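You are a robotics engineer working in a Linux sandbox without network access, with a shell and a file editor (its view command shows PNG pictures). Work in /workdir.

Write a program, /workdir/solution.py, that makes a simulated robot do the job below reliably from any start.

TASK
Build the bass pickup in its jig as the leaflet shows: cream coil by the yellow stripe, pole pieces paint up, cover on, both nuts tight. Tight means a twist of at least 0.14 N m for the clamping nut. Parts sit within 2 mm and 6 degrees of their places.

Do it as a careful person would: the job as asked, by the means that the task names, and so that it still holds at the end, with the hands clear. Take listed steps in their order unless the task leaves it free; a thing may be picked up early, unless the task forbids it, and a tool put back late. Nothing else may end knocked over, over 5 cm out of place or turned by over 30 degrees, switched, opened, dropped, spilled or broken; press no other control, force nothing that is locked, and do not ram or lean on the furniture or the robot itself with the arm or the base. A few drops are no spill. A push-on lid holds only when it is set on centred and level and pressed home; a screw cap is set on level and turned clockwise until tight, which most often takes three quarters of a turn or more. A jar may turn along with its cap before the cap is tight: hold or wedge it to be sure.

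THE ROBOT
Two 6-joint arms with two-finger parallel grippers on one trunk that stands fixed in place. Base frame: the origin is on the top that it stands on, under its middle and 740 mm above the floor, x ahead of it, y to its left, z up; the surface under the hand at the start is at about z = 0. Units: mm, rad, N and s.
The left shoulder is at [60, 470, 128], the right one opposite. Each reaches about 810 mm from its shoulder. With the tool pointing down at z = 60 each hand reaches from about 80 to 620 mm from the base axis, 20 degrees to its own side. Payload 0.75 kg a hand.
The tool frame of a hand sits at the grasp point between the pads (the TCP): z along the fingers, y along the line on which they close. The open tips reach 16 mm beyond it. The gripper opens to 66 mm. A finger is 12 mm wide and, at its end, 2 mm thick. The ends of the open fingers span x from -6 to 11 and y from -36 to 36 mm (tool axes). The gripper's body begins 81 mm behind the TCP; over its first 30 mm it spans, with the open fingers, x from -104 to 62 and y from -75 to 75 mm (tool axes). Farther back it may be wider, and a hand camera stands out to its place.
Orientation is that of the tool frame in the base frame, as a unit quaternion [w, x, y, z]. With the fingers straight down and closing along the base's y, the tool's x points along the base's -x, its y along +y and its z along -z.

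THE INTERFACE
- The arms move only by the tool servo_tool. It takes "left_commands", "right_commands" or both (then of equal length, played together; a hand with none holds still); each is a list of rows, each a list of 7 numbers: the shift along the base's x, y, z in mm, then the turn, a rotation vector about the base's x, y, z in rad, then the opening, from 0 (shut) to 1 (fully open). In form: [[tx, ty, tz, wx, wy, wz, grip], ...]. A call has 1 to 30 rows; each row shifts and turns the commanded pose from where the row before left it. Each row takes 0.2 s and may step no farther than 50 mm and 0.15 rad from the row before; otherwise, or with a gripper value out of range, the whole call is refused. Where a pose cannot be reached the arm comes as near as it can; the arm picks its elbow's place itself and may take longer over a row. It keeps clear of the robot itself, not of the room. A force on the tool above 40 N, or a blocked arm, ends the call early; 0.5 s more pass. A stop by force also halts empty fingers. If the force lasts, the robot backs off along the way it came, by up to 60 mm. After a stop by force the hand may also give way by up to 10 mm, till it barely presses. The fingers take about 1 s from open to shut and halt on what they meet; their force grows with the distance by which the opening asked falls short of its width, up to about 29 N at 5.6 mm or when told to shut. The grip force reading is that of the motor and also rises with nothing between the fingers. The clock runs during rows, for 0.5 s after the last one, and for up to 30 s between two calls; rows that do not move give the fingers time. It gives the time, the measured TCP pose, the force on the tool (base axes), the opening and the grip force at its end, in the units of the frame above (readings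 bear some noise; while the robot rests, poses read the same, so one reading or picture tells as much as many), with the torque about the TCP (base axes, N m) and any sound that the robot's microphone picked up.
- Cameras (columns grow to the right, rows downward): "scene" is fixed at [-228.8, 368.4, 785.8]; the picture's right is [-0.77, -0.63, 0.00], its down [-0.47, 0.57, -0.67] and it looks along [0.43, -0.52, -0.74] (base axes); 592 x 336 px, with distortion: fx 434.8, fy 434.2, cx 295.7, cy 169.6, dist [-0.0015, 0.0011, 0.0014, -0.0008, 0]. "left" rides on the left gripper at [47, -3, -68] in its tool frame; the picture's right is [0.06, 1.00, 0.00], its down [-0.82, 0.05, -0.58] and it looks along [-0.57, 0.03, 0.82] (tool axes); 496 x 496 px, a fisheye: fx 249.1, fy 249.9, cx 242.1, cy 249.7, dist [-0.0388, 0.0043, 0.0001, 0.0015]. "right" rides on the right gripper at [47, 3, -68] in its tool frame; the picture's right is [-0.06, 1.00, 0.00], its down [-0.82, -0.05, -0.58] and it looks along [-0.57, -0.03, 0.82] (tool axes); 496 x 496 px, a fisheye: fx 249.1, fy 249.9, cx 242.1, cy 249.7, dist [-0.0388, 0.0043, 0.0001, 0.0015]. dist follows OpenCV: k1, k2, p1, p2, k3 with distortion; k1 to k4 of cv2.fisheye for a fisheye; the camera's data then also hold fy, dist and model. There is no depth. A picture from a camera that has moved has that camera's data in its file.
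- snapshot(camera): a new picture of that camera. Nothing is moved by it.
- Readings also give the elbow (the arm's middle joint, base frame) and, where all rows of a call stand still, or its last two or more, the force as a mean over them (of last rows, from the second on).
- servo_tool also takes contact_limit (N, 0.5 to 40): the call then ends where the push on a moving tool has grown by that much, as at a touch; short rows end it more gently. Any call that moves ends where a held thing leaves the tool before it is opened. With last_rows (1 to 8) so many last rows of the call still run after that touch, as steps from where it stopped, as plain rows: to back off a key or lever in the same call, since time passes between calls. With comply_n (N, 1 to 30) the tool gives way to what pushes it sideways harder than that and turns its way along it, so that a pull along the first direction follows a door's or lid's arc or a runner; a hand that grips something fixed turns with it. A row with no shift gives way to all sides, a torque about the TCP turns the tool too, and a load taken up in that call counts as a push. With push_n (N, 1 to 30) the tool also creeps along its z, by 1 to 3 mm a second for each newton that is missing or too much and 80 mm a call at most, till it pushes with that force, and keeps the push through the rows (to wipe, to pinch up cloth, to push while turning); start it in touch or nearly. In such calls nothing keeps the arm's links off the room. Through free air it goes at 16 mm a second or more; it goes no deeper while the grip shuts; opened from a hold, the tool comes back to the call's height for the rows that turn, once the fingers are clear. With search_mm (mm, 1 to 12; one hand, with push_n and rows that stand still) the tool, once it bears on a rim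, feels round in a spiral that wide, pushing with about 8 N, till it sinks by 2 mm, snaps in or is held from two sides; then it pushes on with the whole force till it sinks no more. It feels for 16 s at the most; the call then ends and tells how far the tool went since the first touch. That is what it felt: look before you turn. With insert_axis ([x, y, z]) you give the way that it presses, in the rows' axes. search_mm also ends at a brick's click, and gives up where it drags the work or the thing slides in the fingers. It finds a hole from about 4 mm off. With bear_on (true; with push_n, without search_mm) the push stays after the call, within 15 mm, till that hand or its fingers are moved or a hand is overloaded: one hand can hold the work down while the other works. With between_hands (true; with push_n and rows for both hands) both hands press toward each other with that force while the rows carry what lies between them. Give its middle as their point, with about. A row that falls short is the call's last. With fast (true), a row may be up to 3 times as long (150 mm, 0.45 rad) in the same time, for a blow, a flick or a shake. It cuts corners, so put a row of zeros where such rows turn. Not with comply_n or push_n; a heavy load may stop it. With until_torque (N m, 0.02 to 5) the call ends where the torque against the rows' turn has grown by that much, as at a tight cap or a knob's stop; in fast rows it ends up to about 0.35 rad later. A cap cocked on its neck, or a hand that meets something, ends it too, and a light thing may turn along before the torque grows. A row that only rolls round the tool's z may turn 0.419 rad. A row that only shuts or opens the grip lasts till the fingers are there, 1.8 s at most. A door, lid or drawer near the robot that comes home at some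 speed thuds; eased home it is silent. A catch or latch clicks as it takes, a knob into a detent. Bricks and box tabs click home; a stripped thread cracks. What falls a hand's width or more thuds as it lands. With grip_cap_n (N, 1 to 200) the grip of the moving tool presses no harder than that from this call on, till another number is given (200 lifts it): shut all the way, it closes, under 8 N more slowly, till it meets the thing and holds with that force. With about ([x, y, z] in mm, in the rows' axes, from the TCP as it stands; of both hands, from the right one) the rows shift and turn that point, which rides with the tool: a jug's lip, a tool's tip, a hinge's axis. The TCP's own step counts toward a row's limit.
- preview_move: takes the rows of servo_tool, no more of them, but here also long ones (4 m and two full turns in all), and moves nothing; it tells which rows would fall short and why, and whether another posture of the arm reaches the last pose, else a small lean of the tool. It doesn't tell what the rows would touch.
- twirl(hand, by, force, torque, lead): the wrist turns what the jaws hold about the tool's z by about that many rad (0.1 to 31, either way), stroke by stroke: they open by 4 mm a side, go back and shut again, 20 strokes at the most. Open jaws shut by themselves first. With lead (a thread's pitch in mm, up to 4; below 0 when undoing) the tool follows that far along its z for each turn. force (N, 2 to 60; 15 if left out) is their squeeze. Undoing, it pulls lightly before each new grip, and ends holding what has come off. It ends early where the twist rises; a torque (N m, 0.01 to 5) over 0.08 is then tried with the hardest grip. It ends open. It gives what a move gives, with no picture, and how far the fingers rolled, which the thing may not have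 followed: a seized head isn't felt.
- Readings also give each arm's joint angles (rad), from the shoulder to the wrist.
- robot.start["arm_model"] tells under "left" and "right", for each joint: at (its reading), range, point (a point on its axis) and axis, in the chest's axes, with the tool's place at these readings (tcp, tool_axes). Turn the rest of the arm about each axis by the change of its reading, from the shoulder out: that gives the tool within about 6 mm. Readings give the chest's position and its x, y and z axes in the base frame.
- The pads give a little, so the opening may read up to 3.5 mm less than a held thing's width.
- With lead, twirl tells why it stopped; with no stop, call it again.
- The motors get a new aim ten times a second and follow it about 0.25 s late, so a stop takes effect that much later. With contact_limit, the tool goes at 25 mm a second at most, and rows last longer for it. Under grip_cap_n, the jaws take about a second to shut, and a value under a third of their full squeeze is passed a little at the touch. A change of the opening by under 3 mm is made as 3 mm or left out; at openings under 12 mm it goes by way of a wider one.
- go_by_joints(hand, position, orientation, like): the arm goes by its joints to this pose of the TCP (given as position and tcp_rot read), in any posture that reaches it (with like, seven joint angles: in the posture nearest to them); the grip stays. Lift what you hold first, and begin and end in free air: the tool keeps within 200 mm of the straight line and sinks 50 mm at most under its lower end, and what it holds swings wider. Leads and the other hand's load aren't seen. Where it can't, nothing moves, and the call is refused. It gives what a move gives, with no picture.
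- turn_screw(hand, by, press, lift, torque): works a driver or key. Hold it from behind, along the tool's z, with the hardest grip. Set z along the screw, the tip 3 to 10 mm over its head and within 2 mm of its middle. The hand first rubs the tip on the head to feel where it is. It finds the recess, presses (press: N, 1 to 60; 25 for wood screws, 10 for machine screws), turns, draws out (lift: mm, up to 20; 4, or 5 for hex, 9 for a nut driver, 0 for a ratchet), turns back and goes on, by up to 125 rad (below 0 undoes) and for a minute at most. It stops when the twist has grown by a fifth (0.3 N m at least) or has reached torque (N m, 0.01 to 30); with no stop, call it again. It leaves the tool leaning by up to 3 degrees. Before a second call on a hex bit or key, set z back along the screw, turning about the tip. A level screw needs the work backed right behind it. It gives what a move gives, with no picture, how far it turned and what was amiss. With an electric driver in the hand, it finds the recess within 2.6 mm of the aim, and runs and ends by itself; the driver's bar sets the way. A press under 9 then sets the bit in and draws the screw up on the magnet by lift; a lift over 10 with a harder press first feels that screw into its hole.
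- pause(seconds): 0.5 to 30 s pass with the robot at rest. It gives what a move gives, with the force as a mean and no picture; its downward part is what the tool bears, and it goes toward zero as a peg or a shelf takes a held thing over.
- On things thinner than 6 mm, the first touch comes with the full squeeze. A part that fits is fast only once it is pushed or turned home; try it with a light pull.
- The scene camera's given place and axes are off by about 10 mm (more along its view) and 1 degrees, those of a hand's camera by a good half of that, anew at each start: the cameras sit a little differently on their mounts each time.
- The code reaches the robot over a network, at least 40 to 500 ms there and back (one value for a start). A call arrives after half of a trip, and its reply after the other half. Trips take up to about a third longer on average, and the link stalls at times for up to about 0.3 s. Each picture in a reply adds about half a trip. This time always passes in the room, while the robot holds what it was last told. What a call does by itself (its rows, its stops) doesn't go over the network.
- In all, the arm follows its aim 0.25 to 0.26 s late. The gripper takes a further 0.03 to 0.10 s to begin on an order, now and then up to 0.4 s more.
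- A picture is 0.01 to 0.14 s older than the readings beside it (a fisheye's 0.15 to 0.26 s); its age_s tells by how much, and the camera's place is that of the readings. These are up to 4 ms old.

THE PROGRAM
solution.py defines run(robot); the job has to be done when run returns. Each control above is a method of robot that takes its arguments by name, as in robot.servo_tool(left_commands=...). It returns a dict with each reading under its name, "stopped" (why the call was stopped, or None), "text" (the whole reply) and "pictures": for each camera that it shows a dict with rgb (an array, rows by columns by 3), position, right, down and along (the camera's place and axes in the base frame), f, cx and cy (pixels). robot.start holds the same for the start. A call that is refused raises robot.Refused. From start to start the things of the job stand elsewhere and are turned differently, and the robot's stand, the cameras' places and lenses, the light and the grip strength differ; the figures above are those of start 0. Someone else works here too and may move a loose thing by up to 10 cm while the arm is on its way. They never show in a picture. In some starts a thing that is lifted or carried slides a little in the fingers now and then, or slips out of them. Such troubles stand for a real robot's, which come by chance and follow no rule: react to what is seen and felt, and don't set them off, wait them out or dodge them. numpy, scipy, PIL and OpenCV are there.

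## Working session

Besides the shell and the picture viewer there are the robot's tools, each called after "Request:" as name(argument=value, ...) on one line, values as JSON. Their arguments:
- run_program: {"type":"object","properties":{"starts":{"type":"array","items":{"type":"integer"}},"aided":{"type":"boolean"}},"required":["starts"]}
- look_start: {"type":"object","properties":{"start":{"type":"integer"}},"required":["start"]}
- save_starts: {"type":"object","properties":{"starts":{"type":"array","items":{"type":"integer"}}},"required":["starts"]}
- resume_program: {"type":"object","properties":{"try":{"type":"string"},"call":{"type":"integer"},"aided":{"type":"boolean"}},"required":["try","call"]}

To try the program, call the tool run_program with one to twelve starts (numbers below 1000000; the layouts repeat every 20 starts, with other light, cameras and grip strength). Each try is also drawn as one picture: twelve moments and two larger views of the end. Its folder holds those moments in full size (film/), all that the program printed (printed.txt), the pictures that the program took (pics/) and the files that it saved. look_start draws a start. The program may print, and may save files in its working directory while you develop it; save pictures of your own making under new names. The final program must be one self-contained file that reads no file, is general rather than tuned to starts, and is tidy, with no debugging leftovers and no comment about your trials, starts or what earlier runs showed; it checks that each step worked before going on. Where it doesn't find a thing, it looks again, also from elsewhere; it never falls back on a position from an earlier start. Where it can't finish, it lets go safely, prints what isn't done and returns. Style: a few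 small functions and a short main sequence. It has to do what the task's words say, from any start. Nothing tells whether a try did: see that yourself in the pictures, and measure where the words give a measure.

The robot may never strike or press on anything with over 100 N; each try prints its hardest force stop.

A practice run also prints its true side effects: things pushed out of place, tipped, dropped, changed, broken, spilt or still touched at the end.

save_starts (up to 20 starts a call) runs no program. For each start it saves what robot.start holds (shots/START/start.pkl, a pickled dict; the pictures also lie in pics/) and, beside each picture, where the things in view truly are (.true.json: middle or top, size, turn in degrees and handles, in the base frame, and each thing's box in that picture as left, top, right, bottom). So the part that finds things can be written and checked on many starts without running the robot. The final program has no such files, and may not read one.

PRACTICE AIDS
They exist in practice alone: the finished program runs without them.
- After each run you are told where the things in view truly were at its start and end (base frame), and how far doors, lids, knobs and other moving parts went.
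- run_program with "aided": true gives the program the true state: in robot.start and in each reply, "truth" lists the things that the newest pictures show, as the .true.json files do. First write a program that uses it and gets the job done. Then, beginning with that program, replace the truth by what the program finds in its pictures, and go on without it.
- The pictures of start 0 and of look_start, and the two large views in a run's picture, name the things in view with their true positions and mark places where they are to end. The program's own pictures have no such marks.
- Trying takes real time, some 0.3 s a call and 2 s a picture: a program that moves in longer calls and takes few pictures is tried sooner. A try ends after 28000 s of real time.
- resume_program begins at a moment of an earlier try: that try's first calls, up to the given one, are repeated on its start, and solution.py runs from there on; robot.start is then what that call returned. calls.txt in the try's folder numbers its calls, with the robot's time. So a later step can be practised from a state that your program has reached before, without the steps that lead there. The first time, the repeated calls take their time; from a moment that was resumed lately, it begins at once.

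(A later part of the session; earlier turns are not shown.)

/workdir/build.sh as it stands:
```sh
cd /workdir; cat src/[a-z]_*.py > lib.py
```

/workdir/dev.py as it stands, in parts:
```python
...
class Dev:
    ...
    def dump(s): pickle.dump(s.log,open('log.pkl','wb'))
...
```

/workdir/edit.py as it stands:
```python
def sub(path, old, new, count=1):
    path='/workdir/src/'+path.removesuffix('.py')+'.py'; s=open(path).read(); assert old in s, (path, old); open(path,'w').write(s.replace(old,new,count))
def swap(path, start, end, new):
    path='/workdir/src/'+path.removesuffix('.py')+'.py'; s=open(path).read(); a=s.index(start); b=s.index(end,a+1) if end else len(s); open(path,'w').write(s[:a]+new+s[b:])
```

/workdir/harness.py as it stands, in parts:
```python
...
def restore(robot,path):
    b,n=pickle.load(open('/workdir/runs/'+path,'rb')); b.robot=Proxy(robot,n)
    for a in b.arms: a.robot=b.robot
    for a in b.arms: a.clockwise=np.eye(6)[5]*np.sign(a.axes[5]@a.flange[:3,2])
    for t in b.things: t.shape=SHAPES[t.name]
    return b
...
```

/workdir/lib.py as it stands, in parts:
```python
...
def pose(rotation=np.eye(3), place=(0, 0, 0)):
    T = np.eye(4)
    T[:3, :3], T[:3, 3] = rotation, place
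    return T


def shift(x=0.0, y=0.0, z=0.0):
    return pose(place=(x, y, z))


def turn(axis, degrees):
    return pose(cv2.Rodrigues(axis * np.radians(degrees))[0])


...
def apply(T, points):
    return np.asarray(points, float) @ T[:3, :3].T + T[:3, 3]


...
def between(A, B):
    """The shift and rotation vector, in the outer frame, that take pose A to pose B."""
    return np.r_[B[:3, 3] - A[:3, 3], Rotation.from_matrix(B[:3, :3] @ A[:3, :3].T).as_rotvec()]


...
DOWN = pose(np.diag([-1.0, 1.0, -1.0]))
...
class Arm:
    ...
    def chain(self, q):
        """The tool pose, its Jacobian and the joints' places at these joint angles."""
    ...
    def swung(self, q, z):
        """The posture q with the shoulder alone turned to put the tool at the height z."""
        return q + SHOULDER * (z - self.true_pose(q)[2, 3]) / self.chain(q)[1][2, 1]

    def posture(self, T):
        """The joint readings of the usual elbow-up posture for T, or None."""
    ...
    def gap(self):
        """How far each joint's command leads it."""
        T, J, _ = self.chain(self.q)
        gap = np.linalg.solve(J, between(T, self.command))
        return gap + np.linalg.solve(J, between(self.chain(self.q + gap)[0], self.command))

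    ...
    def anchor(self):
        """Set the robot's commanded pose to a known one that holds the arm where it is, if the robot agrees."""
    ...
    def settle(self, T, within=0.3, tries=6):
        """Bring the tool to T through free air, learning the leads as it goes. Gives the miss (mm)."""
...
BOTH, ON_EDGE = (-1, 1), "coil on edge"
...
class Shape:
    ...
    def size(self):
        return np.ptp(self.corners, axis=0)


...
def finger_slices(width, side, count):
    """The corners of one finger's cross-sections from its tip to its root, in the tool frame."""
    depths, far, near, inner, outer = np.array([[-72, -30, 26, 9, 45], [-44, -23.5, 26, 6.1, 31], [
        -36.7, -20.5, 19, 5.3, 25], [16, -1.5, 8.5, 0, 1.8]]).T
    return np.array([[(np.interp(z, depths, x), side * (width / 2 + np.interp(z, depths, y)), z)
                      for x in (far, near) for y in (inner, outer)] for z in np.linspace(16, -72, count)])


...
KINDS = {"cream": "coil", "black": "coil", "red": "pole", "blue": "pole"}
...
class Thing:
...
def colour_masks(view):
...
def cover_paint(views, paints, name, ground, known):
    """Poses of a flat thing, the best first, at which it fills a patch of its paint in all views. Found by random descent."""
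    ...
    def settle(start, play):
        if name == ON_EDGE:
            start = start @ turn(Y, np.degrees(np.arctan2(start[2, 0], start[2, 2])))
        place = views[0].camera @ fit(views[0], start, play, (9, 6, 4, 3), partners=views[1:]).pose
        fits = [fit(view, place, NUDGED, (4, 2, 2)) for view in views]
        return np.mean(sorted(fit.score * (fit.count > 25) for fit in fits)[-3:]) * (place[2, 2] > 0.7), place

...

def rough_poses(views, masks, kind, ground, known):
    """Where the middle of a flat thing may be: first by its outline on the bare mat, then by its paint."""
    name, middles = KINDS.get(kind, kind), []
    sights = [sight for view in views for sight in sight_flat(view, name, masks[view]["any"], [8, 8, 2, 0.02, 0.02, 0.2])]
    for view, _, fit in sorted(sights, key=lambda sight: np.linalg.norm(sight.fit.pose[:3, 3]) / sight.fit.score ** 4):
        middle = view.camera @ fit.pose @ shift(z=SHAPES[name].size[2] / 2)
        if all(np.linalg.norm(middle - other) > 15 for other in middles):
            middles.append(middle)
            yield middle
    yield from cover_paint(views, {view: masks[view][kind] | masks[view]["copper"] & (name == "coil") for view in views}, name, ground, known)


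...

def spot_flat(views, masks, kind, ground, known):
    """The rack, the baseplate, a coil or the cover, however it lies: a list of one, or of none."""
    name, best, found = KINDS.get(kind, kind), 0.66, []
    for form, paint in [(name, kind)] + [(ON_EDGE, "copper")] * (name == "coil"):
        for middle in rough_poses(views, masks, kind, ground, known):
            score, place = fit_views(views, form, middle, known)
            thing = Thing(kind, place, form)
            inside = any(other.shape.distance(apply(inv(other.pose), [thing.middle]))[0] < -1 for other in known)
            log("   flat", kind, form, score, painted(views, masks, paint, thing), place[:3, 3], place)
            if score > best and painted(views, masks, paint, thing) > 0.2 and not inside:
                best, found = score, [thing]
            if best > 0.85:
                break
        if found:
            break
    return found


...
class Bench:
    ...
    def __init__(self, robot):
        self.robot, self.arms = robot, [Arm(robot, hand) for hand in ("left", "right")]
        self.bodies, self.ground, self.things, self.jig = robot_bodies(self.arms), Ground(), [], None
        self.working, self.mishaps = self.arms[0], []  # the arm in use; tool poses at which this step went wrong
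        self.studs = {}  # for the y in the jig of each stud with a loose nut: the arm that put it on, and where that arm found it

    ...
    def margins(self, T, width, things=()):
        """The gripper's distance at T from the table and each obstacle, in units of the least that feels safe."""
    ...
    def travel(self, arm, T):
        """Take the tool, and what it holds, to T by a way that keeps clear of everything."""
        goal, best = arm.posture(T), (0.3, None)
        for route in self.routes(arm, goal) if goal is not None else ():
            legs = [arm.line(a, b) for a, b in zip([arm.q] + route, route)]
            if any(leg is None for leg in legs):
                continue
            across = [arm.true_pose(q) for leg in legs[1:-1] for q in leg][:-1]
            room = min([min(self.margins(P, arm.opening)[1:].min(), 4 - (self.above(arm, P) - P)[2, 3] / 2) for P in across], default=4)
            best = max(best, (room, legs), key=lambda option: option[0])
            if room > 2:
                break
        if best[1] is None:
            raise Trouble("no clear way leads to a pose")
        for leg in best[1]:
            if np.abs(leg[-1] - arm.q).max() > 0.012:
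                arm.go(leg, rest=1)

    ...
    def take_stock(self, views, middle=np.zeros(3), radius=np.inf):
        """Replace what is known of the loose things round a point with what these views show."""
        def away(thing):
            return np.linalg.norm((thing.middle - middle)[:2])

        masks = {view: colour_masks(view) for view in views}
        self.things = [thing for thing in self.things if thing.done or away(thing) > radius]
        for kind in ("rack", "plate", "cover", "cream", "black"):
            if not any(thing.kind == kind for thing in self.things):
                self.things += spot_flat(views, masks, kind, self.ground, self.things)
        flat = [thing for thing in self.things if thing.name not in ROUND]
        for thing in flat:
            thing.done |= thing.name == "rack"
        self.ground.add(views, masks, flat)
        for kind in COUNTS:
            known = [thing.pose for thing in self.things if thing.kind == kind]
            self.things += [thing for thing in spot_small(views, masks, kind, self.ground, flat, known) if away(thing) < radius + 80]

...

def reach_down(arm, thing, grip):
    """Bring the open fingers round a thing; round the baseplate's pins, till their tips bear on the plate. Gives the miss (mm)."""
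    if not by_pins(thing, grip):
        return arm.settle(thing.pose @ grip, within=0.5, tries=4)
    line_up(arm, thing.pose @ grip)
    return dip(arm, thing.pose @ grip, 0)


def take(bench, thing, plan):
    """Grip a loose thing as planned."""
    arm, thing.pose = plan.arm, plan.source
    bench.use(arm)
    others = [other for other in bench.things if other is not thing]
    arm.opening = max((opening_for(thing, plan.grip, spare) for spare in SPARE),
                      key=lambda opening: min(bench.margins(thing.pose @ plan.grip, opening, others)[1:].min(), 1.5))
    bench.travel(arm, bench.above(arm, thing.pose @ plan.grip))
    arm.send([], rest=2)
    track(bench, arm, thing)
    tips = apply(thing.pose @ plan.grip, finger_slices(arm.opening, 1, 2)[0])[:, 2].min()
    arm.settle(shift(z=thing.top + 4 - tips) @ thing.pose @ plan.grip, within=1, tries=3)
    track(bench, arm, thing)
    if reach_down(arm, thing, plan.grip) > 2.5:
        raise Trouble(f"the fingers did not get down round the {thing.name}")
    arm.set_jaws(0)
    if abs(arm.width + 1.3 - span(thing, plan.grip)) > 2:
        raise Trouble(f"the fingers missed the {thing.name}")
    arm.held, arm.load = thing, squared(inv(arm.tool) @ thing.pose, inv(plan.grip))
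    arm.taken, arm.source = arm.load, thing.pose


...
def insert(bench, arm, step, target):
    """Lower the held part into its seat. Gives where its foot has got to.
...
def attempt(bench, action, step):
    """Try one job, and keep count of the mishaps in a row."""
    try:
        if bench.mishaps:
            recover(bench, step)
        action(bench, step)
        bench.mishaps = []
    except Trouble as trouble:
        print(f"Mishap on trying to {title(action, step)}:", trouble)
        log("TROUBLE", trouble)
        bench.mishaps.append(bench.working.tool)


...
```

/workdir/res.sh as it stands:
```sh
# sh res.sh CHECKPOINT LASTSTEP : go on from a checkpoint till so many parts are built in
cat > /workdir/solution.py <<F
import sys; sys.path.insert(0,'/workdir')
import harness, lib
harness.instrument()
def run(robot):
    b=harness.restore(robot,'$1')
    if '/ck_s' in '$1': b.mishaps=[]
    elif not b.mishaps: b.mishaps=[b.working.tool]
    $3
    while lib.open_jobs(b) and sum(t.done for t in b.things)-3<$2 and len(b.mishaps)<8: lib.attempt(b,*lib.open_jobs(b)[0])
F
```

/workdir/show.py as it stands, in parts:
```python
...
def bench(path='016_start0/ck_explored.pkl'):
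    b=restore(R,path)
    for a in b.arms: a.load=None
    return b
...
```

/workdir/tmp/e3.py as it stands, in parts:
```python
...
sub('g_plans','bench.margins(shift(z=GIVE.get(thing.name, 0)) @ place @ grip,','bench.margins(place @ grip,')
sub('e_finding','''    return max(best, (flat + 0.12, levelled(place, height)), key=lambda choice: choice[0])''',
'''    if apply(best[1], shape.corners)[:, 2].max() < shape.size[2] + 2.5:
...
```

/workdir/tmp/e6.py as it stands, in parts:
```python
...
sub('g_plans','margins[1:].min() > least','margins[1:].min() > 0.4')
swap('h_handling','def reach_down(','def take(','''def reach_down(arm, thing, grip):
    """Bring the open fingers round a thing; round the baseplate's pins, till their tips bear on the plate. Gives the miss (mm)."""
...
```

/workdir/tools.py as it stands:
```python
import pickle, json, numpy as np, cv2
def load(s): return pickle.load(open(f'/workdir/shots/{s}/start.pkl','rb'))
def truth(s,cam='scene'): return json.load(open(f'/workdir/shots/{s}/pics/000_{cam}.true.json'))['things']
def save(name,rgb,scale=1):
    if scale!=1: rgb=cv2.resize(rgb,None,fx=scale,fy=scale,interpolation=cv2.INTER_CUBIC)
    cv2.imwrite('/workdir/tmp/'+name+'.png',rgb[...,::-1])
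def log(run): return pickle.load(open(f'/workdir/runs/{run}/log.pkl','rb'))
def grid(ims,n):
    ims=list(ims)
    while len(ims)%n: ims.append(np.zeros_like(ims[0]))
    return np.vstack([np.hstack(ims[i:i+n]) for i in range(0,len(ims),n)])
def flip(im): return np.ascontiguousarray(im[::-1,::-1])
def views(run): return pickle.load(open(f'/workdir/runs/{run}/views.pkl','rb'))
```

```bash
cd /workdir; cat > tmp/e.py <<'E'
import sys; sys.path.insert(0,'/workdir')
from edit import *
# hints
sub('e_finding','''def rough_poses(views, masks, kind, ground, known):
    """Where the middle of a flat thing may be: first by its outline on the bare mat, then by its paint."""
    name, middles = KINDS.get(kind, kind), []
''','''def rough_poses(views, masks, kind, ground, known, before):
    """Where the middle of a flat thing may be: by its outline on the bare mat, as it was last seen, and by its paint."""
    name, middles = KINDS.get(kind, kind), []
''')
sub('e_finding','''    yield from cover_paint(views,''','''    yield from (thing.pose @ shift(z=thing.shape.size[2] / 2) for thing in before if thing.kind == kind)
    yield from cover_paint(views,''')
sub('e_finding','def spot_flat(views, masks, kind, ground, known):','def spot_flat(views, masks, kind, ground, known, before):')
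sub('e_finding','for middle in rough_poses(views, masks, kind, ground, known):','for middle in rough_poses(views, masks, kind, ground, known, before):')
sub('f_bench','''        masks = {view: colour_masks(view) for view in views}
        self.things = [thing for thing in self.things if thing.done or away(thing) > radius]
''','''        masks, before = {view: colour_masks(view) for view in views}, self.things
        self.things = [thing for thing in before if thing.done or away(thing) > radius]
''')
sub('f_bench','spot_flat(views, masks, kind, self.ground, self.things)','spot_flat(views, masks, kind, self.ground, self.things, before)')
# approach
sub('h_handling','''    tips = apply(thing.pose @ plan.grip, finger_slices(arm.opening, 1, 2)[0])[:, 2].min()
    arm.settle(shift(z=thing.top + 4 - tips) @ thing.pose @ plan.grip, within=1, tries=3)
''','''    arm.settle(poised(thing, plan.grip, arm.opening), within=1, tries=3)
''')
sub('h_handling','''def reach_down(''','''def poised(thing, grip, opening):
    """The tool pose just over a thing from which the open fingers slide down along its sides to the grip."""
    T = thing.pose @ grip
    tips = min(apply(T, finger_slices(opening, side, 2)[0])[:, 2].min() for side in BOTH)
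    up = Z - T[2, 1] * T[:3, 1]
    return shift(*up * (thing.top + 4 - tips) / up[2]) @ T


def reach_down(''')
# goal
sub('f_bench','''        self.working, self.mishaps = self.arms[0], []  # the arm in use; tool poses at which this step went wrong
''','''        self.working, self.goal = self.arms[0], self.arms[0].tool  # the arm in use, and where it was last sent
        self.mishaps = []  # the goals with which this step has gone wrong
''')
sub('f_bench','''        goal, best = arm.posture(T), (0.3, None)
''','''        self.goal, goal, best = T, arm.posture(T), (0.3, None)
''')
sub('i_main','bench.mishaps.append(bench.working.tool)','bench.mishaps.append(bench.goal)')
E
python tmp/e.py; sh build.sh; grep -v "^ \[\|   round" runs/073_start13/log.txt | grep -n "" | sed -n '/CHAOS cover/,+45p' | cut -c1-220
```

```text
235:CHAOS cover [232.34  -2.62  89.22]
236:TROUBLE chaos: dropped cover
237:checkpoint t491 call 491
238:[94] [95] [96] [97]    flat cover cover 0.88 0.98 [236.24   2.03  29.31] [[ -0.84  -0.     0.54 236.24]
239:STOCK nut~[374,-168,11] nut~[225,-154,11] cover[241,2,37]
240:[98] seated cover 0.45 55 [-0.6  0.4  0.5  1.4 -0.7  0.1]
241:   off [0.85 0.45 2.37] jig 0.96 172 
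242:[99] seated cover 0.46 44 [ 0.3  0.2 -0.4  0.7  1.  -0. ]
243:   off [0.7  0.2  1.45] jig 0.85 158 
244:[100] seated cover 0.45 46 [ 0.  -0.1  0.2 -0.6 -0.4 -0.1]
245:   off [0.18 0.16 1.04] jig 0.79 151 
246:[101] [102] [103] [104]    flat cover cover 0.2 0.98 [240.12 -18.92  23.15] [[  1.    -0.04   0.05 240.12]
247:   flat cover cover 0.25 0.98 [238.84   1.68  22.47] [[ -0.99   0.01   0.13 238.84]
248:   flat cover cover 0.3 0.89 [240.47  26.4   15.92] [[ -1.    -0.     0.03 240.47]
249:   flat cover cover 0.43 0.98 [246.57  -0.77   6.51] [[ -0.98  -0.    -0.19 246.57]
250:STOCK nut~[374,-168,11] nut~[225,-154,11]
251:TROUBLE no cover part is in sight
252:checkpoint t540 call 540
253:[105] [106] [107] [108]    flat cover cover 0.78 0.98 [236.25   1.03  29.62] [[ -0.84  -0.     0.54 236.25]
254:   flat cover cover 0.21 0.76 [240.86  18.45   0.  ] [[ -1.    -0.08   0.   240.86]
255:   flat cover cover 0.38 0.89 [242.18  -6.55   0.  ] [[ -1.     0.     0.   242.18]
256:   flat cover cover 0.78 0.98 [236.25   1.03  29.6 ] [[ -0.84  -0.     0.54 236.25]
257:STOCK nut~[374,-168,11] nut~[225,-154,11] cover[241,1,38]
258:[109] seated cover 0.41 49 [-0.3  0.4  0.3  1.5 -1.2  0.1]
259:   off [0.87 0.51 2.36] jig 0.96 174 
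260:[110] seated cover 0.48 42 [ 0.5 -0.2  0.2  0.7  0.9  0.1]
261:   off [0.87 0.49 1.27] jig 0.84 157 
262:[111] seated cover 0.47 39 [ 0.2  0.1 -0.2 -1.1 -0.4  0. ]
263:   off [0.22 0.47 1.68] jig 0.78 149 
264:[112] [113] [114] [115]    flat cover cover 0.26 0.98 [241.32  -1.49  26.73] [[  1.    -0.03   0.01 241.32]
265:   flat cover cover 0.18 0.98 [240.54  23.63  25.61] [[  1.     0.02   0.09 240.54]
266:   flat cover cover 0.23 0.96 [239.32 -24.84  18.72] [[  0.98  -0.04   0.17 239.32]
267:   flat cover cover 0.3 0.88 [247.5  -32.01   0.  ] [[ -1.    -0.02   0.   247.5 ]
268:STOCK nut~[374,-168,11] nut~[225,-154,11]
269:TROUBLE no cover part is in sight
270:checkpoint t587 call 587
271:[116] [117] [118] [119]    flat cover cover 0.81 0.98 [236.21   0.94  29.21] [[ -0.84  -0.     0.54 236.21]
272:   flat cover cover 0.3 0.98 [238.86  19.87  20.08] [[ -0.99  -0.04   0.12 238.86]
273:   flat cover cover 0.28 0.98 [237.58 -15.21  23.21] [[  0.99   0.     0.14 237.58]
274:   flat cover cover 0.34 0.98 [242.   -25.78   0.  ] [[ -1.    -0.     0.   242.  ]
275:STOCK nut~[374,-168,11] nut~[225,-154,11] cover[241,1,37]
276:[120] seated cover 0.45 54 [-0.5  0.5  0.3  1.3 -1.   0.1]
277:   off [0.9  0.51 2.18] jig 0.98 177 
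278:[121] seated cover 0.43 37 [ 0.5 -0.   0.4  0.2  0.6  0.1]
279:   off [0.77 0.1  0.95] jig 0.84 157 
280:[122] seated cover 0.44 43 [ 0.  -0.1  0.4 -0.4 -0.2 -0. ]
```

```bash
cd /workdir; sh res.sh 073_start13/ck_t491.pkl 12
```

```text
(no output)
```

Request:
resume_program(try="073_start13", call=491)

```text
start 13: the program ran to its end; ended at 925 s after 89 calls; force stops 0; side effects: none; picture: runs/074_start13/film.png
truly, at the start (base frame, mm): pickup baseplate middle [183.0, 235.0, 18.0], turned -90.0 degrees; pickup coil middle [390.0, 66.0, 6.0], turned 93.0 degrees; pole piece middle [6.0, -75.0, 10.0], turned -115.0 degrees; pole piece middle [139.0, -332.0, 10.0], turned 70.0 degrees; pole piece middle [126.0, -151.0, 10.0], turned 142.0 degrees; pole piece middle [263.0, -301.0, 10.0], turned -73.0 degrees; pickup coil middle [280.0, 338.0, 6.0], turned -108.0 degrees; pole piece middle [-2.0, -248.0, 10.0], turned 15.0 degrees; pole piece middle [234.0, -422.0, 10.0], turned -104.0 degrees; pole piece middle [204.0, -190.0, 14.0], turned -90.0 degrees; pole piece middle [31.0, -183.0, 10.0], turned -94.0 degrees; pickup cover middle [358.0, 225.0, 10.0], turned -86.0 degrees; clamping nut middle [231.0, -155.0, 11.0], turned -161.0 degrees; clamping nut middle [381.0, -170.0, 11.0], turned 134.0 degrees; leaflet middle [553.0, -35.0, 133.0], turned -95.0 degrees
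truly, at the end (base frame, mm): pickup baseplate middle [213.0, -1.0, 32.0], turned -90.0 degrees; pickup coil middle [196.0, 0.0, 36.0], turned -90.0 degrees; pole piece middle [196.0, 28.0, 40.0], turned -108.0 degrees; pole piece middle [196.0, 9.0, 40.0], turned -77.0 degrees; pole piece middle [196.0, -10.0, 40.0], turned -167.0 degrees; pole piece middle [196.0, -29.0, 40.0], turned -56.0 degrees; pickup coil middle [229.0, 0.0, 36.0], turned -90.0 degrees; pole piece middle [229.0, -10.0, 40.0], turned 45.0 degrees; pole piece middle [229.0, 28.0, 40.0], turned 161.0 degrees; pole piece middle [229.0, 9.0, 40.0], turned -42.0 degrees; pole piece middle [229.0, -29.0, 40.0], turned -88.0 degrees; pickup cover middle [213.0, 0.0, 40.0], turned -90.0 degrees; clamping nut middle [231.0, -155.0, 11.0], turned -161.0 degrees; clamping nut middle [381.0, -170.0, 11.0], turned 134.0 degrees; leaflet middle [553.0, -35.0, 133.0], turned -95.0 degrees
```

```bash
cd /workdir; grep -v "^ \[\|   round" runs/074_start13/log.txt | cut -c1-200 | grep "TROUBLE\|FETCH\|STOCK\|STOP\|flat\|DRAG"; sh res.sh 073_start8/ck_t745.pkl 11
```

```text
[0] [1] [2] [3]    flat cover cover 0.89 0.98 [236.16   2.06  29.4 ] [[  0.84   0.     0.54 236.16]
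STOCK nut~[374,-168,11] nut~[225,-154,11] cover[241,2,37]
[7] [8] [9] [10]    flat cover cover 0.82 0.98 [236.71   1.36  29.34] [[  0.84  -0.     0.54 236.71]
   flat cover cover 0.21 0.98 [239.56   2.55  26.94] [[ -0.97  -0.06   0.25 239.56]
   flat cover cover 0.28 0.98 [241.3   18.39  25.71] [[ -1.    -0.01   0.01 241.3 ]
   flat cover cover 0.23 0.98 [238.01 -11.28  28.83] [[ -1.    -0.     0.01 238.01]
   flat cover cover 0.29 0.98 [238.76 -18.15  20.92] [[ -0.99   0.01   0.13 238.76]
STOCK nut~[374,-168,11] nut~[225,-154,11] cover[242,1,37]
FETCH cover left 3.5 [241.89   1.37  37.37] [0.54 0.   0.84] to [206.15   0.68  30.  ] lean 36
```

Request:
resume_program(try="073_start8", call=745)

```text
start 8: the program ran to its end; ended at 1972 s after 236 calls; force stops 0; side effects: none; picture: runs/075_start8/film.png
truly, at the start (base frame, mm): pickup baseplate middle [283.0, 235.0, 18.0], turned -90.0 degrees; pickup coil middle [417.0, 2.0, 6.0], turned 115.0 degrees; pole piece middle [272.0, -190.0, 14.0], turned -90.0 degrees; pole piece middle [139.0, -233.0, 10.0], turned -138.0 degrees; pole piece middle [365.0, -195.0, 10.0], turned -155.0 degrees; pole piece middle [337.0, -353.0, 10.0], turned 80.0 degrees; pickup coil middle [386.0, 213.0, 6.0], turned -5.0 degrees; pole piece middle [76.0, -216.0, 10.0], turned -82.0 degrees; pole piece middle [221.0, -213.0, 10.0], turned -144.0 degrees; pole piece middle [412.0, -106.0, 10.0], turned 156.0 degrees; pole piece middle [182.0, -230.0, 10.0], turned 100.0 degrees; pickup cover middle [497.0, 197.0, 10.0], turned 87.0 degrees; clamping nut middle [337.0, -148.0, 11.0], turned -106.0 degrees; clamping nut middle [386.0, -347.0, 11.0], turned -157.0 degrees; leaflet middle [619.0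, -108.0, 133.0], turned -90.0 degrees
truly, at the end (base frame, mm): pickup baseplate middle [313.0, 0.0, 32.0], turned -90.0 degrees; pickup coil middle [296.0, 0.0, 36.0], turned 90.0 degrees; pole piece middle [296.0, -10.0, 40.0], turned -44.0 degrees; pole piece middle [296.0, 28.0, 40.0], turned -4.0 degrees; pole piece middle [295.0, 9.0, 40.0], turned 166.0 degrees; pole piece middle [295.0, -29.0, 40.0], turned 53.0 degrees; pickup coil middle [329.0, 0.0, 36.0], turned 90.0 degrees; pole piece middle [329.0, -10.0, 40.0], turned 122.0 degrees; pole piece middle [328.0, -29.0, 40.0], turned 119.0 degrees; pole piece middle [328.0, 9.0, 40.0], turned 135.0 degrees; pole piece middle [329.0, 28.0, 40.0], turned -60.0 degrees; pickup cover middle [497.0, 197.0, 10.0], turned 87.0 degrees; clamping nut middle [337.0, -148.0, 11.0], turned -108.0 degrees; clamping nut middle [386.0, -347.0, 11.0], turned -157.0 degrees; leaflet middle [619.0, -108.0, 133.0], turned -90.0 degrees
Mishap on trying to fit a red pole: the fingers did not get down round the pole
```

```bash
cd /workdir; grep -v "^ \[\|   round" runs/075_start8/log.txt | cut -c1-200 | grep "TROUBLE\|FETCH\|STOCK\|STOP\|DRAG\|track\|filled"; sh res.sh 073_start18/ck_t682.pkl 6;  grep -v "^ \[\|   round" runs/073_start18/log.txt | grep -B6 -A3 "checkpoint t682" | cut -c1-250
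```

```text
STOCK cover[495,198,10] nut~[335,-146,11] nut~[383,-344,11]
STOCK cover[494,198,10] red~[175,-196,10] nut~[334,-146,11] nut~[383,-345,11]
STOCK cover[494,198,10] nut~[334,-146,11] nut~[383,-345,11] red~[174,-196,10]
FETCH red right 52.0 [ 173.79 -196.5    10.28] [ 0.  0. -1.] to [ 138.66 -115.      4.55] lean 45
[25] track red 0.76 60 [ 2.8 -0.   0.   0.   0.   0. ]
   filled 0.56
[26] track red 0.66 51 [-2.9  1.5  0.1  0.   0.  -0. ]
   filled 0.47
STOCK cover[494,198,10] nut~[334,-146,11] nut~[383,-345,11] red~[130,-121,5]
FETCH red right 28.6 [ 130.49 -120.66    4.63] [-0.84 -0.54  0.  ] to [130.   0.   0.] lean 50
[32] track red 0.83 71 [ 0.   2.9  1.4  0.7  0.  -0. ]
   filled 0.93
[33] track red 0.76 65 [ 0.2  0.9 -0.3  1.2  0.  -0. ]
   filled 0.86
FETCH red left 5.6 [129.81   2.84  10.  ] [0. 0. 1.] to [294.9   29.86  30.  ] lean 0
[35] track red 0.92 78 [-2.7  2.3  0.1  0.  -0.   0. ]
   filled 0.92
[36] track red 0.89 76 [-0.1 -0.2  0.2  0.   0.   0. ]
   filled 0.93
TROUBLE the fingers did not get down round the pole
STOCK cover[494,198,10] nut~[334,-146,11] nut~[383,-345,11] red[127,5,10]
FETCH red left 6.5 [127.02   5.32   9.81] [-0.  0.  1.] to [294.9   29.86  30.  ] lean 0
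[44] track red 0.94 81 [ 0.1  0.1  0.1  0.  -0.  -0. ]
   filled 0.94
[45] track red 0.92 78 [ 0.1  0.3  0.4  0.   0.  -0. ]
   filled 0.96
   off [0.11 0.06 0.07] jig 0.84 175 0.0
STOCK cover[343,243,10] red[274,-180,10] red[-6,-144,10] red[57,-139,10] red[72,-249,14] nut~[215,-268,11] nut~[274,-132,11] blue~[-11,-357,4]
FETCH blue right 64.0 [ -10.77 -357.05    4.33] [-0.11 -0.99 -0.  ] to [ 245.   -311.34    4.55] lean 45
ODD 681 right hand out of reach, approached as far as the arm can row 20 (row 20: the arm would meet the robot's body; short by 6.0 mm and 0.087 rad)
STOP right [  26.72 -332.43   91.59] ["right hand out of reach, approached as far as the arm can: row 20 (row 20: the arm would meet the robot's body; short by 6.0 mm and 0.087 rad)"]
TROUBLE right hand out of reach, approached as far as the arm can
checkpoint t682 call 682
STOCK cover[343,243,10] red[274,-180,10] red[-6,-144,10] red[57,-139,10] nut~[215,-268,11] nut~[274,-132,11] red[71,-250,13] blue~[-11,-357,5]
[143] [144] [145] [146] [147] [148] [149] [150] [151] [152] [153] [154]    flat cover cover 1.12 0.99 [343.55 243.07   0.  ] [[ -0.7   -0.71   0.   343.55]
STOCK cover[344,243,10] red[273,-180,10] red[56,-140,10] red[-7,-144,10] red[72,-249,14] blue~[-9,-356,5] nut~[215,-267,11] nut~[274,-133,11]
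```

Request:
resume_program(try="073_start18", call=682)

```text
start 18: the program ran to its end; ended at 2870 s after 511 calls; force stops 0; side effects: none; picture: runs/076_start18/film.png
truly, at the start (base frame, mm): pickup baseplate middle [83.0, 235.0, 18.0], turned -90.0 degrees; pickup coil middle [208.0, 132.0, 6.0], turned 140.0 degrees; pole piece middle [-7.0, -145.0, 10.0], turned 33.0 degrees; pole piece middle [72.0, -250.0, 14.0], turned -90.0 degrees; pole piece middle [57.0, -140.0, 10.0], turned -86.0 degrees; pole piece middle [275.0, -179.0, 10.0], turned -154.0 degrees; pickup coil middle [170.0, 357.0, 6.0], turned 95.0 degrees; pole piece middle [104.0, -145.0, 5.0], turned -169.0 degrees; pole piece middle [-4.0, -344.0, 10.0], turned -124.0 degrees; pole piece middle [-68.0, -267.0, 10.0], turned -85.0 degrees; pickup cover middle [341.0, 244.0, 10.0], turned -135.0 degrees; clamping nut middle [275.0, -132.0, 11.0], turned 50.0 degrees; clamping nut middle [217.0, -267.0, 11.0], turned 177.0 degrees; leaflet middle [440.0, -74.0, 133.0], turned -96.0 degrees
truly, at the end (base frame, mm): pickup baseplate middle [113.0, 0.0, 32.0], turned -90.0 degrees; pickup coil middle [96.0, 0.0, 36.0], turned 90.0 degrees; pole piece middle [-7.0, -145.0, 10.0], turned 33.0 degrees; pole piece middle [57.0, -140.0, 10.0], turned -86.0 degrees; pole piece middle [275.0, -179.0, 10.0], turned -154.0 degrees; pickup coil middle [129.0, 1.0, 36.0], turned -90.0 degrees; pole piece middle [-9.0, -358.0, 5.0], turned 170.0 degrees; pole piece middle [129.0, -9.0, 40.0], turned -14.0 degrees; pickup cover middle [341.0, 244.0, 10.0], turned -135.0 degrees; clamping nut middle [275.0, -132.0, 11.0], turned 50.0 degrees; clamping nut middle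 [217.0, -267.0, 11.0], turned 177.0 degrees
Mishap on trying to fit a blue pole: right hand out of reach, approached as far as the arm can
Mishap on trying to fit a blue pole: right hand out of reach, approached as far as the arm can
Mishap on trying to fit a blue pole: the fingers did not get down round the pole
Mishap on trying to fit a blue pole: right hand out of reach, approached as far as the arm can
Mishap on trying to fit a blue pole: the fingers did not get down round the pole
```

```bash
cd /workdir; grep -v "^ \[\|   round\|   flat" runs/076_start18/log.txt | cut -c1-230 | grep -v "^seated\|   off\|seated blue"; grep -v "^ \[\|   round\|   flat" runs/075_start8/log.txt | grep -B8 -A2 TROUBLE | cut -c1-230; cat runs/075_start8/calls.txt | wc -l
```

```text
checkpoint t682 call 682
STOCK cover[343,243,10] red[274,-180,10] red[-6,-144,10] red[57,-139,10] nut~[215,-268,11] nut~[274,-132,11] red[71,-251,13] blue~[-11,-357,4]
STOCK cover[344,243,10] red[273,-180,10] red[57,-139,10] red[-7,-144,10] red[71,-249,14] blue~[-10,-356,5] blue~[130,-167,10] nut~[215,-267,11] nut~[274,-133,11]
STOCK cover[344,243,10] red[273,-180,10] red[57,-139,10] red[-7,-144,10] red[71,-249,14] blue~[130,-167,10] nut~[215,-267,11] nut~[274,-133,11] blue~[-11,-357,5]
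FETCH blue right 64.4 [ -10.77 -356.92    4.56] [-0.1 -1.  -0. ] to [ 245.   -311.34    4.55] lean 45
ODD 773 right hand out of reach, approached as far as the arm can row 19 (row 19: the arm would meet the robot's body; short by 3.0 mm and 0.052 rad)
STOP right [  27.14 -332.89   90.46] ["right hand out of reach, approached as far as the arm can: row 19 (row 19: the arm would meet the robot's body; short by 3.0 mm and 0.052 rad)"]
TROUBLE right hand out of reach, approached as far as the arm can
checkpoint t774 call 774
STOCK cover[344,243,10] red[273,-180,10] red[57,-139,10] red[-7,-144,10] blue~[130,-167,10] nut~[215,-267,11] nut~[274,-133,11] red[71,-250,13] blue~[-11,-357,5]
STOCK cover[343,243,10] red[274,-180,10] red[58,-139,10] red[-6,-144,10] red[72,-250,14] blue~[-9,-356,5] blue~[131,-165,10] nut~[215,-267,11] nut~[276,-132,11]
STOCK cover[343,243,10] red[274,-180,10] red[58,-139,10] red[-6,-144,10] red[72,-250,14] blue~[-9,-356,5] nut~[215,-267,11] nut~[276,-132,11] blue~[131,-167,10]
FETCH blue right 75.7 [  -8.95 -356.46    4.58] [-0.34 -0.94 -0.  ] to [ 245.   -311.34    4.55] lean 45
ODD 867 right hand out of reach, approached as far as the arm can row 11 (row 11: the arm would meet the robot's body; short by 19.0 mm and 0.07 rad)
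STOP right [   5.54 -332.28   82.08] ["right hand out of reach, approached as far as the arm can: row 11 (row 11: the arm would meet the robot's body; short by 19.0 mm and 0.07 rad)"]
TROUBLE right hand out of reach, approached as far as the arm can
checkpoint t868 call 868
STOCK cover[343,243,10] red[274,-180,10] red[58,-139,10] red[-6,-144,10] nut~[215,-267,11] nut~[276,-132,11] blue~[131,-167,10] red[71,-250,13] blue~[-11,-357,5]
STOCK cover[344,243,10] red[275,-179,10] red[57,-140,10] red[71,-249,14] red[-7,-145,10] blue~[-12,-357,5] blue~[131,-168,10] nut~[215,-268,11] nut~[275,-132,11]
STOCK cover[344,243,10] red[275,-179,10] red[57,-140,10] red[71,-249,14] red[-7,-145,10] blue~[131,-168,10] nut~[215,-268,11] nut~[275,-132,11] blue~[-11,-357,4]
FETCH blue right 65.1 [ -10.73 -357.14    4.43] [-0.11 -0.99 -0.  ] to [ 245.   -311.34    4.55] lean 20
[70] track blue 0.77 67 [-0.   1.1  0.3  2.1 -0.   0. ]
   filled 0.94
ODD 973 right hand out of reach, approached as far as the arm can row 3 (row 3: the arm would meet the robot's body; short by 20.0 mm and 0.017 rad)
STOP right [ -10.35 -350.53   48.72] ["right hand out of reach, approached as far as the arm can: row 3 (row 3: the arm would meet the robot's body; short by 20.0 mm and 0.017 rad)"]
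ODD 975 right hand out of reach, approached as far as the arm can row 2 (row 2: the arm would meet the robot's body; short by 17.0 mm and 0.017 rad)
STOP right [ -10.18 -349.61   46.28] ["right hand out of reach, approached as far as the arm can: row 2 (row 2: the arm would meet the robot's body; short by 17.0 mm and 0.017 rad)"]
ODD 977 right hand out of reach, approached as far as the arm can row 2 (row 2: the arm would meet the robot's body; short by 16.0 mm and 0.017 rad)
STOP right [ -10.57 -348.32   44.48] ["right hand out of reach, approached as far as the arm can: row 2 (row 2: the arm would meet the robot's body; short by 16.0 mm and 0.017 rad)"]
[71] track blue 0.85 73 [-0.1 -0.3  0.2 -1.5 -0.  -0. ]
   filled 0.92
ODD 980 right hand out of reach, approached as far as the arm can row 2 (row 2: the arm would meet the robot's body; short by 27.0 mm and 0.017 rad)
STOP right [ -10.93 -348.21   43.17] ["right hand out of reach, approached as far as the arm can: row 2 (row 2: the arm would meet the robot's body; short by 27.0 mm and 0.017 rad)"]
ODD 982 right hand out of reach, approached as far as the arm can row 2 (row 2: the arm would meet the robot's body; short by 24.0 mm and 0.017 rad)
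STOP right [ -11.02 -347.32   41.6 ] ["right hand out of reach, approached as far as the arm can: row 2 (row 2: the arm would meet the robot's body; short by 24.0 mm and 0.017 rad)"]
ODD 984 right hand out of reach, approached as far as the arm can row 2 (row 2: the arm would meet the robot's body; short by 23.0 mm and 0.017 rad)
STOP right [ -11.44 -346.54   40.38] ["right hand out of reach, approached as far as the arm can: row 2 (row 2: the arm would meet the robot's body; short by 23.0 mm and 0.017 rad)"]
ODD 986 right hand out of reach, approached as far as the arm can row 2 (row 2: the arm would meet the robot's body; short by 23.0 mm and 0.017 rad)
STOP right [ -11.72 -345.81   39.14] ["right hand out of reach, approached as far as the arm can: row 2 (row 2: the arm would meet the robot's body; short by 23.0 mm and 0.017 rad)"]
TROUBLE the fingers did not get down round the pole
checkpoint t987 call 987
STOCK cover[344,243,10] red[275,-179,10] red[57,-140,10] red[-7,-145,10] blue~[131,-168,10] nut~[215,-268,11] nut~[275,-132,11] red[72,-248,13] blue~[-11,-358,5]
STOCK cover[343,243,10] red[274,-180,10] red[57,-139,10] red[71,-250,14] blue~[-10,-356,5] blue~[131,-166,10] nut~[215,-267,11] nut~[275,-133,11]
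STOCK cover[343,243,10] red[274,-180,10] red[57,-139,10] red[71,-250,14] blue~[-10,-356,5] nut~[215,-267,11] nut~[275,-133,11] blue~[131,-167,10]
FETCH blue right 82.3 [  -9.58 -356.41    4.57] [-0.24 -0.97 -0.  ] to [ 245.   -311.34    4.55] lean 45
ODD 1083 right hand out of reach, approached as far as the arm can row 10 (row 10: the arm would meet the robot's body; short by 17.0 mm and 0.07 rad)
STOP right [   2.69 -334.     81.17] ["right hand out of reach, approached as far as the arm can: row 10 (row 10: the arm would meet the robot's body; short by 17.0 mm and 0.07 rad)"]
TROUBLE right hand out of reach, approached as far as the arm can
checkpoint t1084 call 1084
STOCK cover[343,243,10] red[274,-180,10] red[57,-139,10] nut~[215,-267,11] nut~[275,-133,11] blue~[131,-167,10] red[-6,-145,10] red[71,-250,13] blue~[-10,-357,5]
STOCK cover[344,243,10] red[274,-180,10] red[57,-139,10] red[-7,-144,10] red[71,-249,14] blue~[-9,-357,5] blue~[131,-166,10] nut~[215,-267,11] nut~[274,-132,11]
STOCK cover[344,243,10] red[274,-180,10] red[57,-139,10] red[-7,-144,10] red[71,-249,14] blue~[131,-166,10] nut~[215,-267,11] nut~[274,-132,11] blue~[-11,-357,4]
FETCH blue right 75.0 [ -10.87 -357.21    4.46] [-0.1  -0.99 -0.  ] to [ 245.   -311.34    4.55] lean 20
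[117] track blue 0.89 77 [-0.   1.3  0.3  2.8 -0.  -0. ]
   filled 0.91
ODD 1179 right hand out of reach, approached as far as the arm can row 3 (row 3: the arm would meet the robot's body; short by 20.0 mm and 0.017 rad)
STOP right [ -11.12 -349.97   48.54] ["right hand out of reach, approached as far as the arm can: row 3 (row 3: the arm would meet the robot's body; short by 20.0 mm and 0.017 rad)"]
ODD 1181 right hand out of reach, approached as far as the arm can row 2 (row 2: the arm would meet the robot's body; short by 17.0 mm and 0.017 rad)
STOP right [ -11.1  -349.39   46.48] ["right hand out of reach, approached as far as the arm can: row 2 (row 2: the arm would meet the robot's body; short by 17.0 mm and 0.017 rad)"]
ODD 1183 right hand out of reach, approached as far as the arm can row 2 (row 2: the arm would meet the robot's body; short by 15.0 mm and 0.017 rad)
STOP right [ -11.11 -348.69   44.35] ["right hand out of reach, approached as far as the arm can: row 2 (row 2: the arm would meet the robot's body; short by 15.0 mm and 0.017 rad)"]
[118] track blue 0.77 66 [-0.   0.1  0.1 -0.9 -0.  -0. ]
   filled 0.94
ODD 1186 right hand out of reach, approached as far as the arm can row 2 (row 2: the arm would meet the robot's body; short by 26.0 mm and 0.017 rad)
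STOP right [ -11.28 -347.86   42.88] ["right hand out of reach, approached as far as the arm can: row 2 (row 2: the arm would meet the robot's body; short by 26.0 mm and 0.017 rad)"]
ODD 1188 right hand out of reach, approached as far as the arm can row 2 (row 2: the arm would meet the robot's body; short by 25.0 mm and 0.017 rad)
STOP right [ -11.45 -347.01   40.86] ["right hand out of reach, approached as far as the arm can: row 2 (row 2: the arm would meet the robot's body; short by 25.0 mm and 0.017 rad)"]
ODD 1190 right hand out of reach, approached as far as the arm can row 2 (row 2: the arm would meet the robot's body; short by 23.0 mm and 0.017 rad)
STOP right [ -11.44 -346.85   40.23] ["right hand out of reach, approached as far as the arm can: row 2 (row 2: the arm would meet the robot's body; short by 23.0 mm and 0.017 rad)"]
ODD 1192 right hand out of reach, approached as far as the arm can row 2 (row 2: the arm would meet the robot's body; short by 22.0 mm and 0.017 rad)
STOP right [ -11.59 -345.9    38.81] ["right hand out of reach, approached as far as the arm can: row 2 (row 2: the arm would meet the robot's body; short by 22.0 mm and 0.017 rad)"]
TROUBLE the fingers did not get down round the pole
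[34] load red 0.59 48 [-0.2  0.  -0.  -0.  -0.   0. ]
  lower 0.8 [-0.31  0.58  1.04]
  lower -4 [-0.21  2.03  0.79]
FETCH red left 5.6 [129.81   2.84  10.  ] [0. 0. 1.] to [294.9   29.86  30.  ] lean 0
[35] track red 0.92 78 [-2.7  2.3  0.1  0.  -0.   0. ]
   filled 0.92
[36] track red 0.89 76 [-0.1 -0.2  0.2  0.   0.   0. ]
   filled 0.93
TROUBLE the fingers did not get down round the pole
checkpoint t921 call 921
STOCK cover[494,198,10] nut~[334,-146,11] nut~[383,-345,11] red[127,5,10]
981
```

```bash
cd /workdir; sed -n '912,924p' runs/075_start8/calls.txt | cut -c1-400; grep -h "TROUBLE" runs/06[0-9]_*/log.txt runs/05[3-9]_*/log.txt | sed 's/.*TROUBLE//' | sort | uniq -c | sort -rn; ls -d runs/06[0-9]_* runs/05[3-9]_* | cut -d/ -f2 | cut -d_ -f1 | uniq -c
```

```text
912 1857.8 s servo_tool
913 1859.0 s servo_tool
914 1859.2 s snapshot
915 1861.1 s servo_tool
916 1862.8 s servo_tool
917 1863.1 s snapshot
918 1865.0 s servo_tool
919 1866.7 s servo_tool
920 1868.5 s servo_tool
921 1870.2 s servo_tool
922 1871.3 s servo_tool
923 1872.4 s servo_tool
924 1874.6 s servo_tool
     14  chaos: dropped blue
      9  the arm met something on its way
      8  the blue part could not be brought into a good position
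      7  no black part is in sight
      6  no red part is in sight
      6  chaos: dropped red
      6  a pose is out of reach
      5  stopped in row 4 (left hand): the held thing left the tool; the commanded pose is now the measured one
      5  chaos: dropped nut
      3  the pole is no longer where it was
      3  the fingers did not get down round the plate
      3  the fingers did not get down round the nut
      3  stopped in row 4 (right hand): the held thing left the tool; the commanded pose is now the measured one
      2  the nut is no longer where it was
      2  the fingers missed the plate
      2  the cover is no longer where it was
      2  the cover does not sit in its place
      2  the coil is no longer where it was
      2  stopped in row 5 (right hand): the held thing left the tool; the commanded pose is now the measured one
      2  stopped in row 5 (left hand): the held thing left the tool; the commanded pose is now the measured one
      2  no blue part is in sight
      2  chaos: dropped plate
      1  the pole does not sit in its place
      1  the plate slipped out of the fingers
      1  the nut would not go into its seat
      1  the jig can't be made out
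      1  the fingers missed the pole
      1  the coil has come out of its seat
      1  stopped in row 8 (left hand): the held thing left the tool; the commanded pose is now the measured one
      1  stopped in row 7 (right hand): the held thing left the tool; the commanded pose is now the measured one
      1  stopped in row 7 (left hand): the held thing left the tool; the commanded pose is now the measured one
      1  stopped in row 6 (right hand): the held thing left the tool; the commanded pose is now the measured one
      1  stopped in row 3 (left hand): the held thing left the tool; the commanded pose is now the measured one
      1  stopped in row 16 (left hand): the held thing left the tool; the commanded pose is now the measured one
      1  resumed
      1  no cover part is in sight
      1  chaos: dropped cream
      1  chaos: dropped black
     12 053
      3 054
      1 055
     12 056
      1 057
      1 058
      1 059
      1 060
      1 061
      1 062
      1 063
     12 064
      8 065
      1 066
      1 067
      1 068
      1 069
```

```bash
cd /workdir; cat > tmp/a.py <<'E'
import sys; sys.path.insert(0,'/workdir')
from show import *
b=bench('075_start8/ck_t921.pkl'); a=b.working
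print(a.hand,a.q,a.tool, a.width,a.opening); print(b.goal); print([ (t.kind,t.pose[:3,3]) for t in b.things if not t.done])
print(np.degrees(a.gap())); print(a.reply['text'][:1500])
print(b.margins(a.tool,a.opening,b.things))
E
python tmp/a.py; python show.py 075_start8 35,36,37
```

```text
left [ 1.42  0.52  1.49 -0.    1.12  1.32] [[ -1.    -0.    -0.   130.54]
 [ -0.     1.    -0.     3.8 ]
 [  0.    -0.    -1.    32.07]
 [  0.     0.     0.     1.  ]] 24.4 24.1
[[ -1.    -0.     0.   132.81]
 [ -0.     1.     0.     2.84]
 [  0.     0.    -1.    80.  ]
 [  0.     0.     0.     1.  ]]
[('cover', array([494.24, 198.04,   0.  ])), ('nut', array([ 329.88, -160.24,   10.81])), ('nut', array([ 368.96, -350.22,   10.83])), ('red', array([127.06,   4.96,   0.31]))]
[-0.04 -2.11 -0.3  -0.04 -0.3  -0.23]
time: 1870.2
left_position: [130.4, 2.1, 32.6]
left_tcp_rot: [0.002, 0.052, 0.999, -0.005]
left_ft_force: [-1.7, 4.7, -5.2]
left_mean force: [-1.61, 5.11, -4.93]
left_ft_torque: [-0.29, -0.1, 0.0]
left_gripper_width: 24.4
left_finger_force: 0.0
left_joint angles: [1.422, 0.515, 0.0, 1.494, -0.002, 1.122, 1.316]
left_elbow: [90.0, 273.0, 360.0]
right_position: [239.0, -408.4, 220.6]
right_tcp_rot: [0.017, -0.001, 0.999, -0.033]
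right_ft_force: [-2.8, -0.4, -1.3]
right_mean force: [-2.04, -0.3, -0.72]
right_ft_torque: [0.06, -0.06, -0.01]
right_gripper_width: 16.2
right_finger_force: 0.1
right_joint angles: [0.41, -0.571, 0.0, 2.117, -0.073, 1.59, 0.405]
right_elbow: [-42.9, -515.1, 413.1]
left joints allow a turn about the tool's z of: [4.363, -1.745]
chest position: [-0.1, -0.1, 128.0]
chest axes: [[1.0, 0.0, 0.0], [0.0, 1.0, 0.0], [0.0, 0.0, 1.0]]
[ 8.03 17.97  3.09  3.97 14.03 14.35  8.67 11.03 11.55  8.21  7.48  8.95  8.76  8.78  8.76  8.78  7.21  7.26  7.22 11.39  3.35]
```

View /workdir/tmp/s.png

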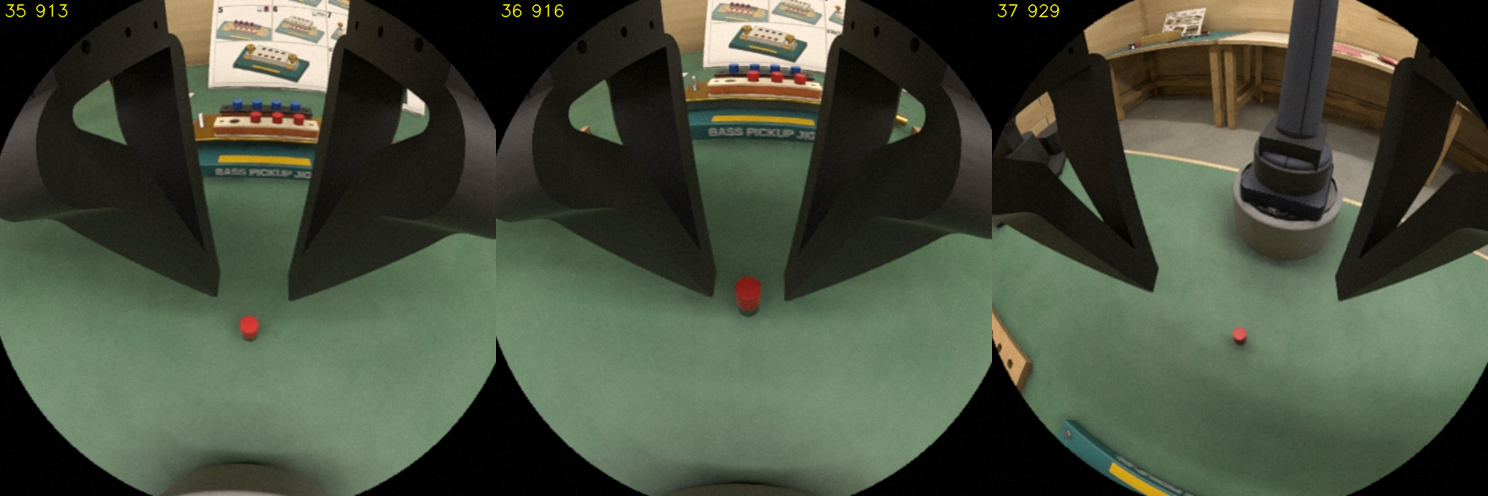

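```bash
cd /workdir; cat > solution.py <<'F'
import sys; sys.path.insert(0,'/workdir')
import harness, lib, pickle
from lib import *
def run(robot):
    b=harness.restore(robot,'073_start18/ck_t682.pkl'); a=b.arms[1]
    b.travel(a, shift(150,-250,160)@DOWN); a.anchor()
    rng=np.random.default_rng(0); out=[]
    while len(out)<900:
        r=rng.uniform(90,260); az=rng.uniform(-20,150); p=a.points[0,:2]+r*np.array([np.cos(np.radians(az)),np.sin(np.radians(az))])
        lean=rng.choice([0,20,45,45]); la=rng.uniform(0,360)
        T=shift(*p,rng.choice([15,20,30,60,90]))@turn(Z,la)@turn(Y,lean)@turn(Z,rng.choice([0,180,90,270]) if lean else 0)@DOWN
        m=b.margins(T,24)
        if m[0]<-0.2 or m[2:].min()<0.0: continue
        q=a.posture(T)
        if q is None: continue
        top=a.swung(q,T[2,3]+80)
        qs=[a.q+(top-a.q)*s for s in np.linspace(0,1,9)[1:]]+[(top+q)/2,q]
        poses=[a.command]+[a.chain(x)[0] for x in qs]
        rows=[[*between(u,v).tolist(),0.36] for u,v in zip(poses,poses[1:])]
        try: r=robot.preview_move(right_commands=rows)
        except robot.Refused as e: print('refused',e); continue
        if len(out)<3: print(r)
        out.append((T,q,r['text']))
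    pickle.dump(out,open('prev.pkl','wb'))
F
```

```text
(no output)
```

Request:
resume_program(try="073_start18", call=682)

```text
start 18: the program ran to its end; ended at 1802 s after 903 calls; force stops 0; side effects: none; picture: runs/077_start18/film.png
truly, at the start (base frame, mm): pickup baseplate middle [83.0, 235.0, 18.0], turned -90.0 degrees; pickup coil middle [208.0, 132.0, 6.0], turned 140.0 degrees; pole piece middle [-7.0, -145.0, 10.0], turned 33.0 degrees; pole piece middle [72.0, -250.0, 14.0], turned -90.0 degrees; pole piece middle [57.0, -140.0, 10.0], turned -86.0 degrees; pole piece middle [275.0, -179.0, 10.0], turned -154.0 degrees; pickup coil middle [170.0, 357.0, 6.0], turned 95.0 degrees; pole piece middle [104.0, -145.0, 5.0], turned -169.0 degrees; pole piece middle [-4.0, -344.0, 10.0], turned -124.0 degrees; pole piece middle [-68.0, -267.0, 10.0], turned -85.0 degrees; pickup cover middle [341.0, 244.0, 10.0], turned -135.0 degrees; clamping nut middle [275.0, -132.0, 11.0], turned 50.0 degrees; clamping nut middle [217.0, -267.0, 11.0], turned 177.0 degrees; leaflet middle [440.0, -74.0, 133.0], turned -96.0 degrees
truly, at the end (base frame, mm): pickup baseplate middle [113.0, 0.0, 32.0], turned -90.0 degrees; pickup coil middle [96.0, 0.0, 36.0], turned 90.0 degrees; pole piece middle [-7.0, -145.0, 10.0], turned 33.0 degrees; pole piece middle [72.0, -250.0, 14.0], turned -90.0 degrees; pole piece middle [57.0, -140.0, 10.0], turned -86.0 degrees; pole piece middle [275.0, -179.0, 10.0], turned -154.0 degrees; pickup coil middle [129.0, 1.0, 36.0], turned -90.0 degrees; pole piece middle [131.0, -167.0, 10.0], turned -176.0 degrees; pole piece middle [-9.0, -358.0, 5.0], turned 170.0 degrees; pole piece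 middle [129.0, -28.0, 40.0], turned -19.0 degrees; pole piece middle [129.0, -9.0, 40.0], turned -14.0 degrees; pickup cover middle [341.0, 244.0, 10.0], turned -135.0 degrees; clamping nut middle [275.0, -132.0, 11.0], turned 50.0 degrees; clamping nut middle [217.0, -267.0, 11.0], turned 177.0 degrees; leaflet middle [440.0, -74.0, 133.0], turned -96.0 degrees
{'stopped': None, 'text': 'every row is in reach', 'every row is in reach': '', 'pictures': {}}
{'stopped': None, 'text': 'every row is in reach', 'every row is in reach': '', 'pictures': {}}
{'stopped': None, 'text': 'every row is in reach', 'every row is in reach': '', 'pictures': {}}
```

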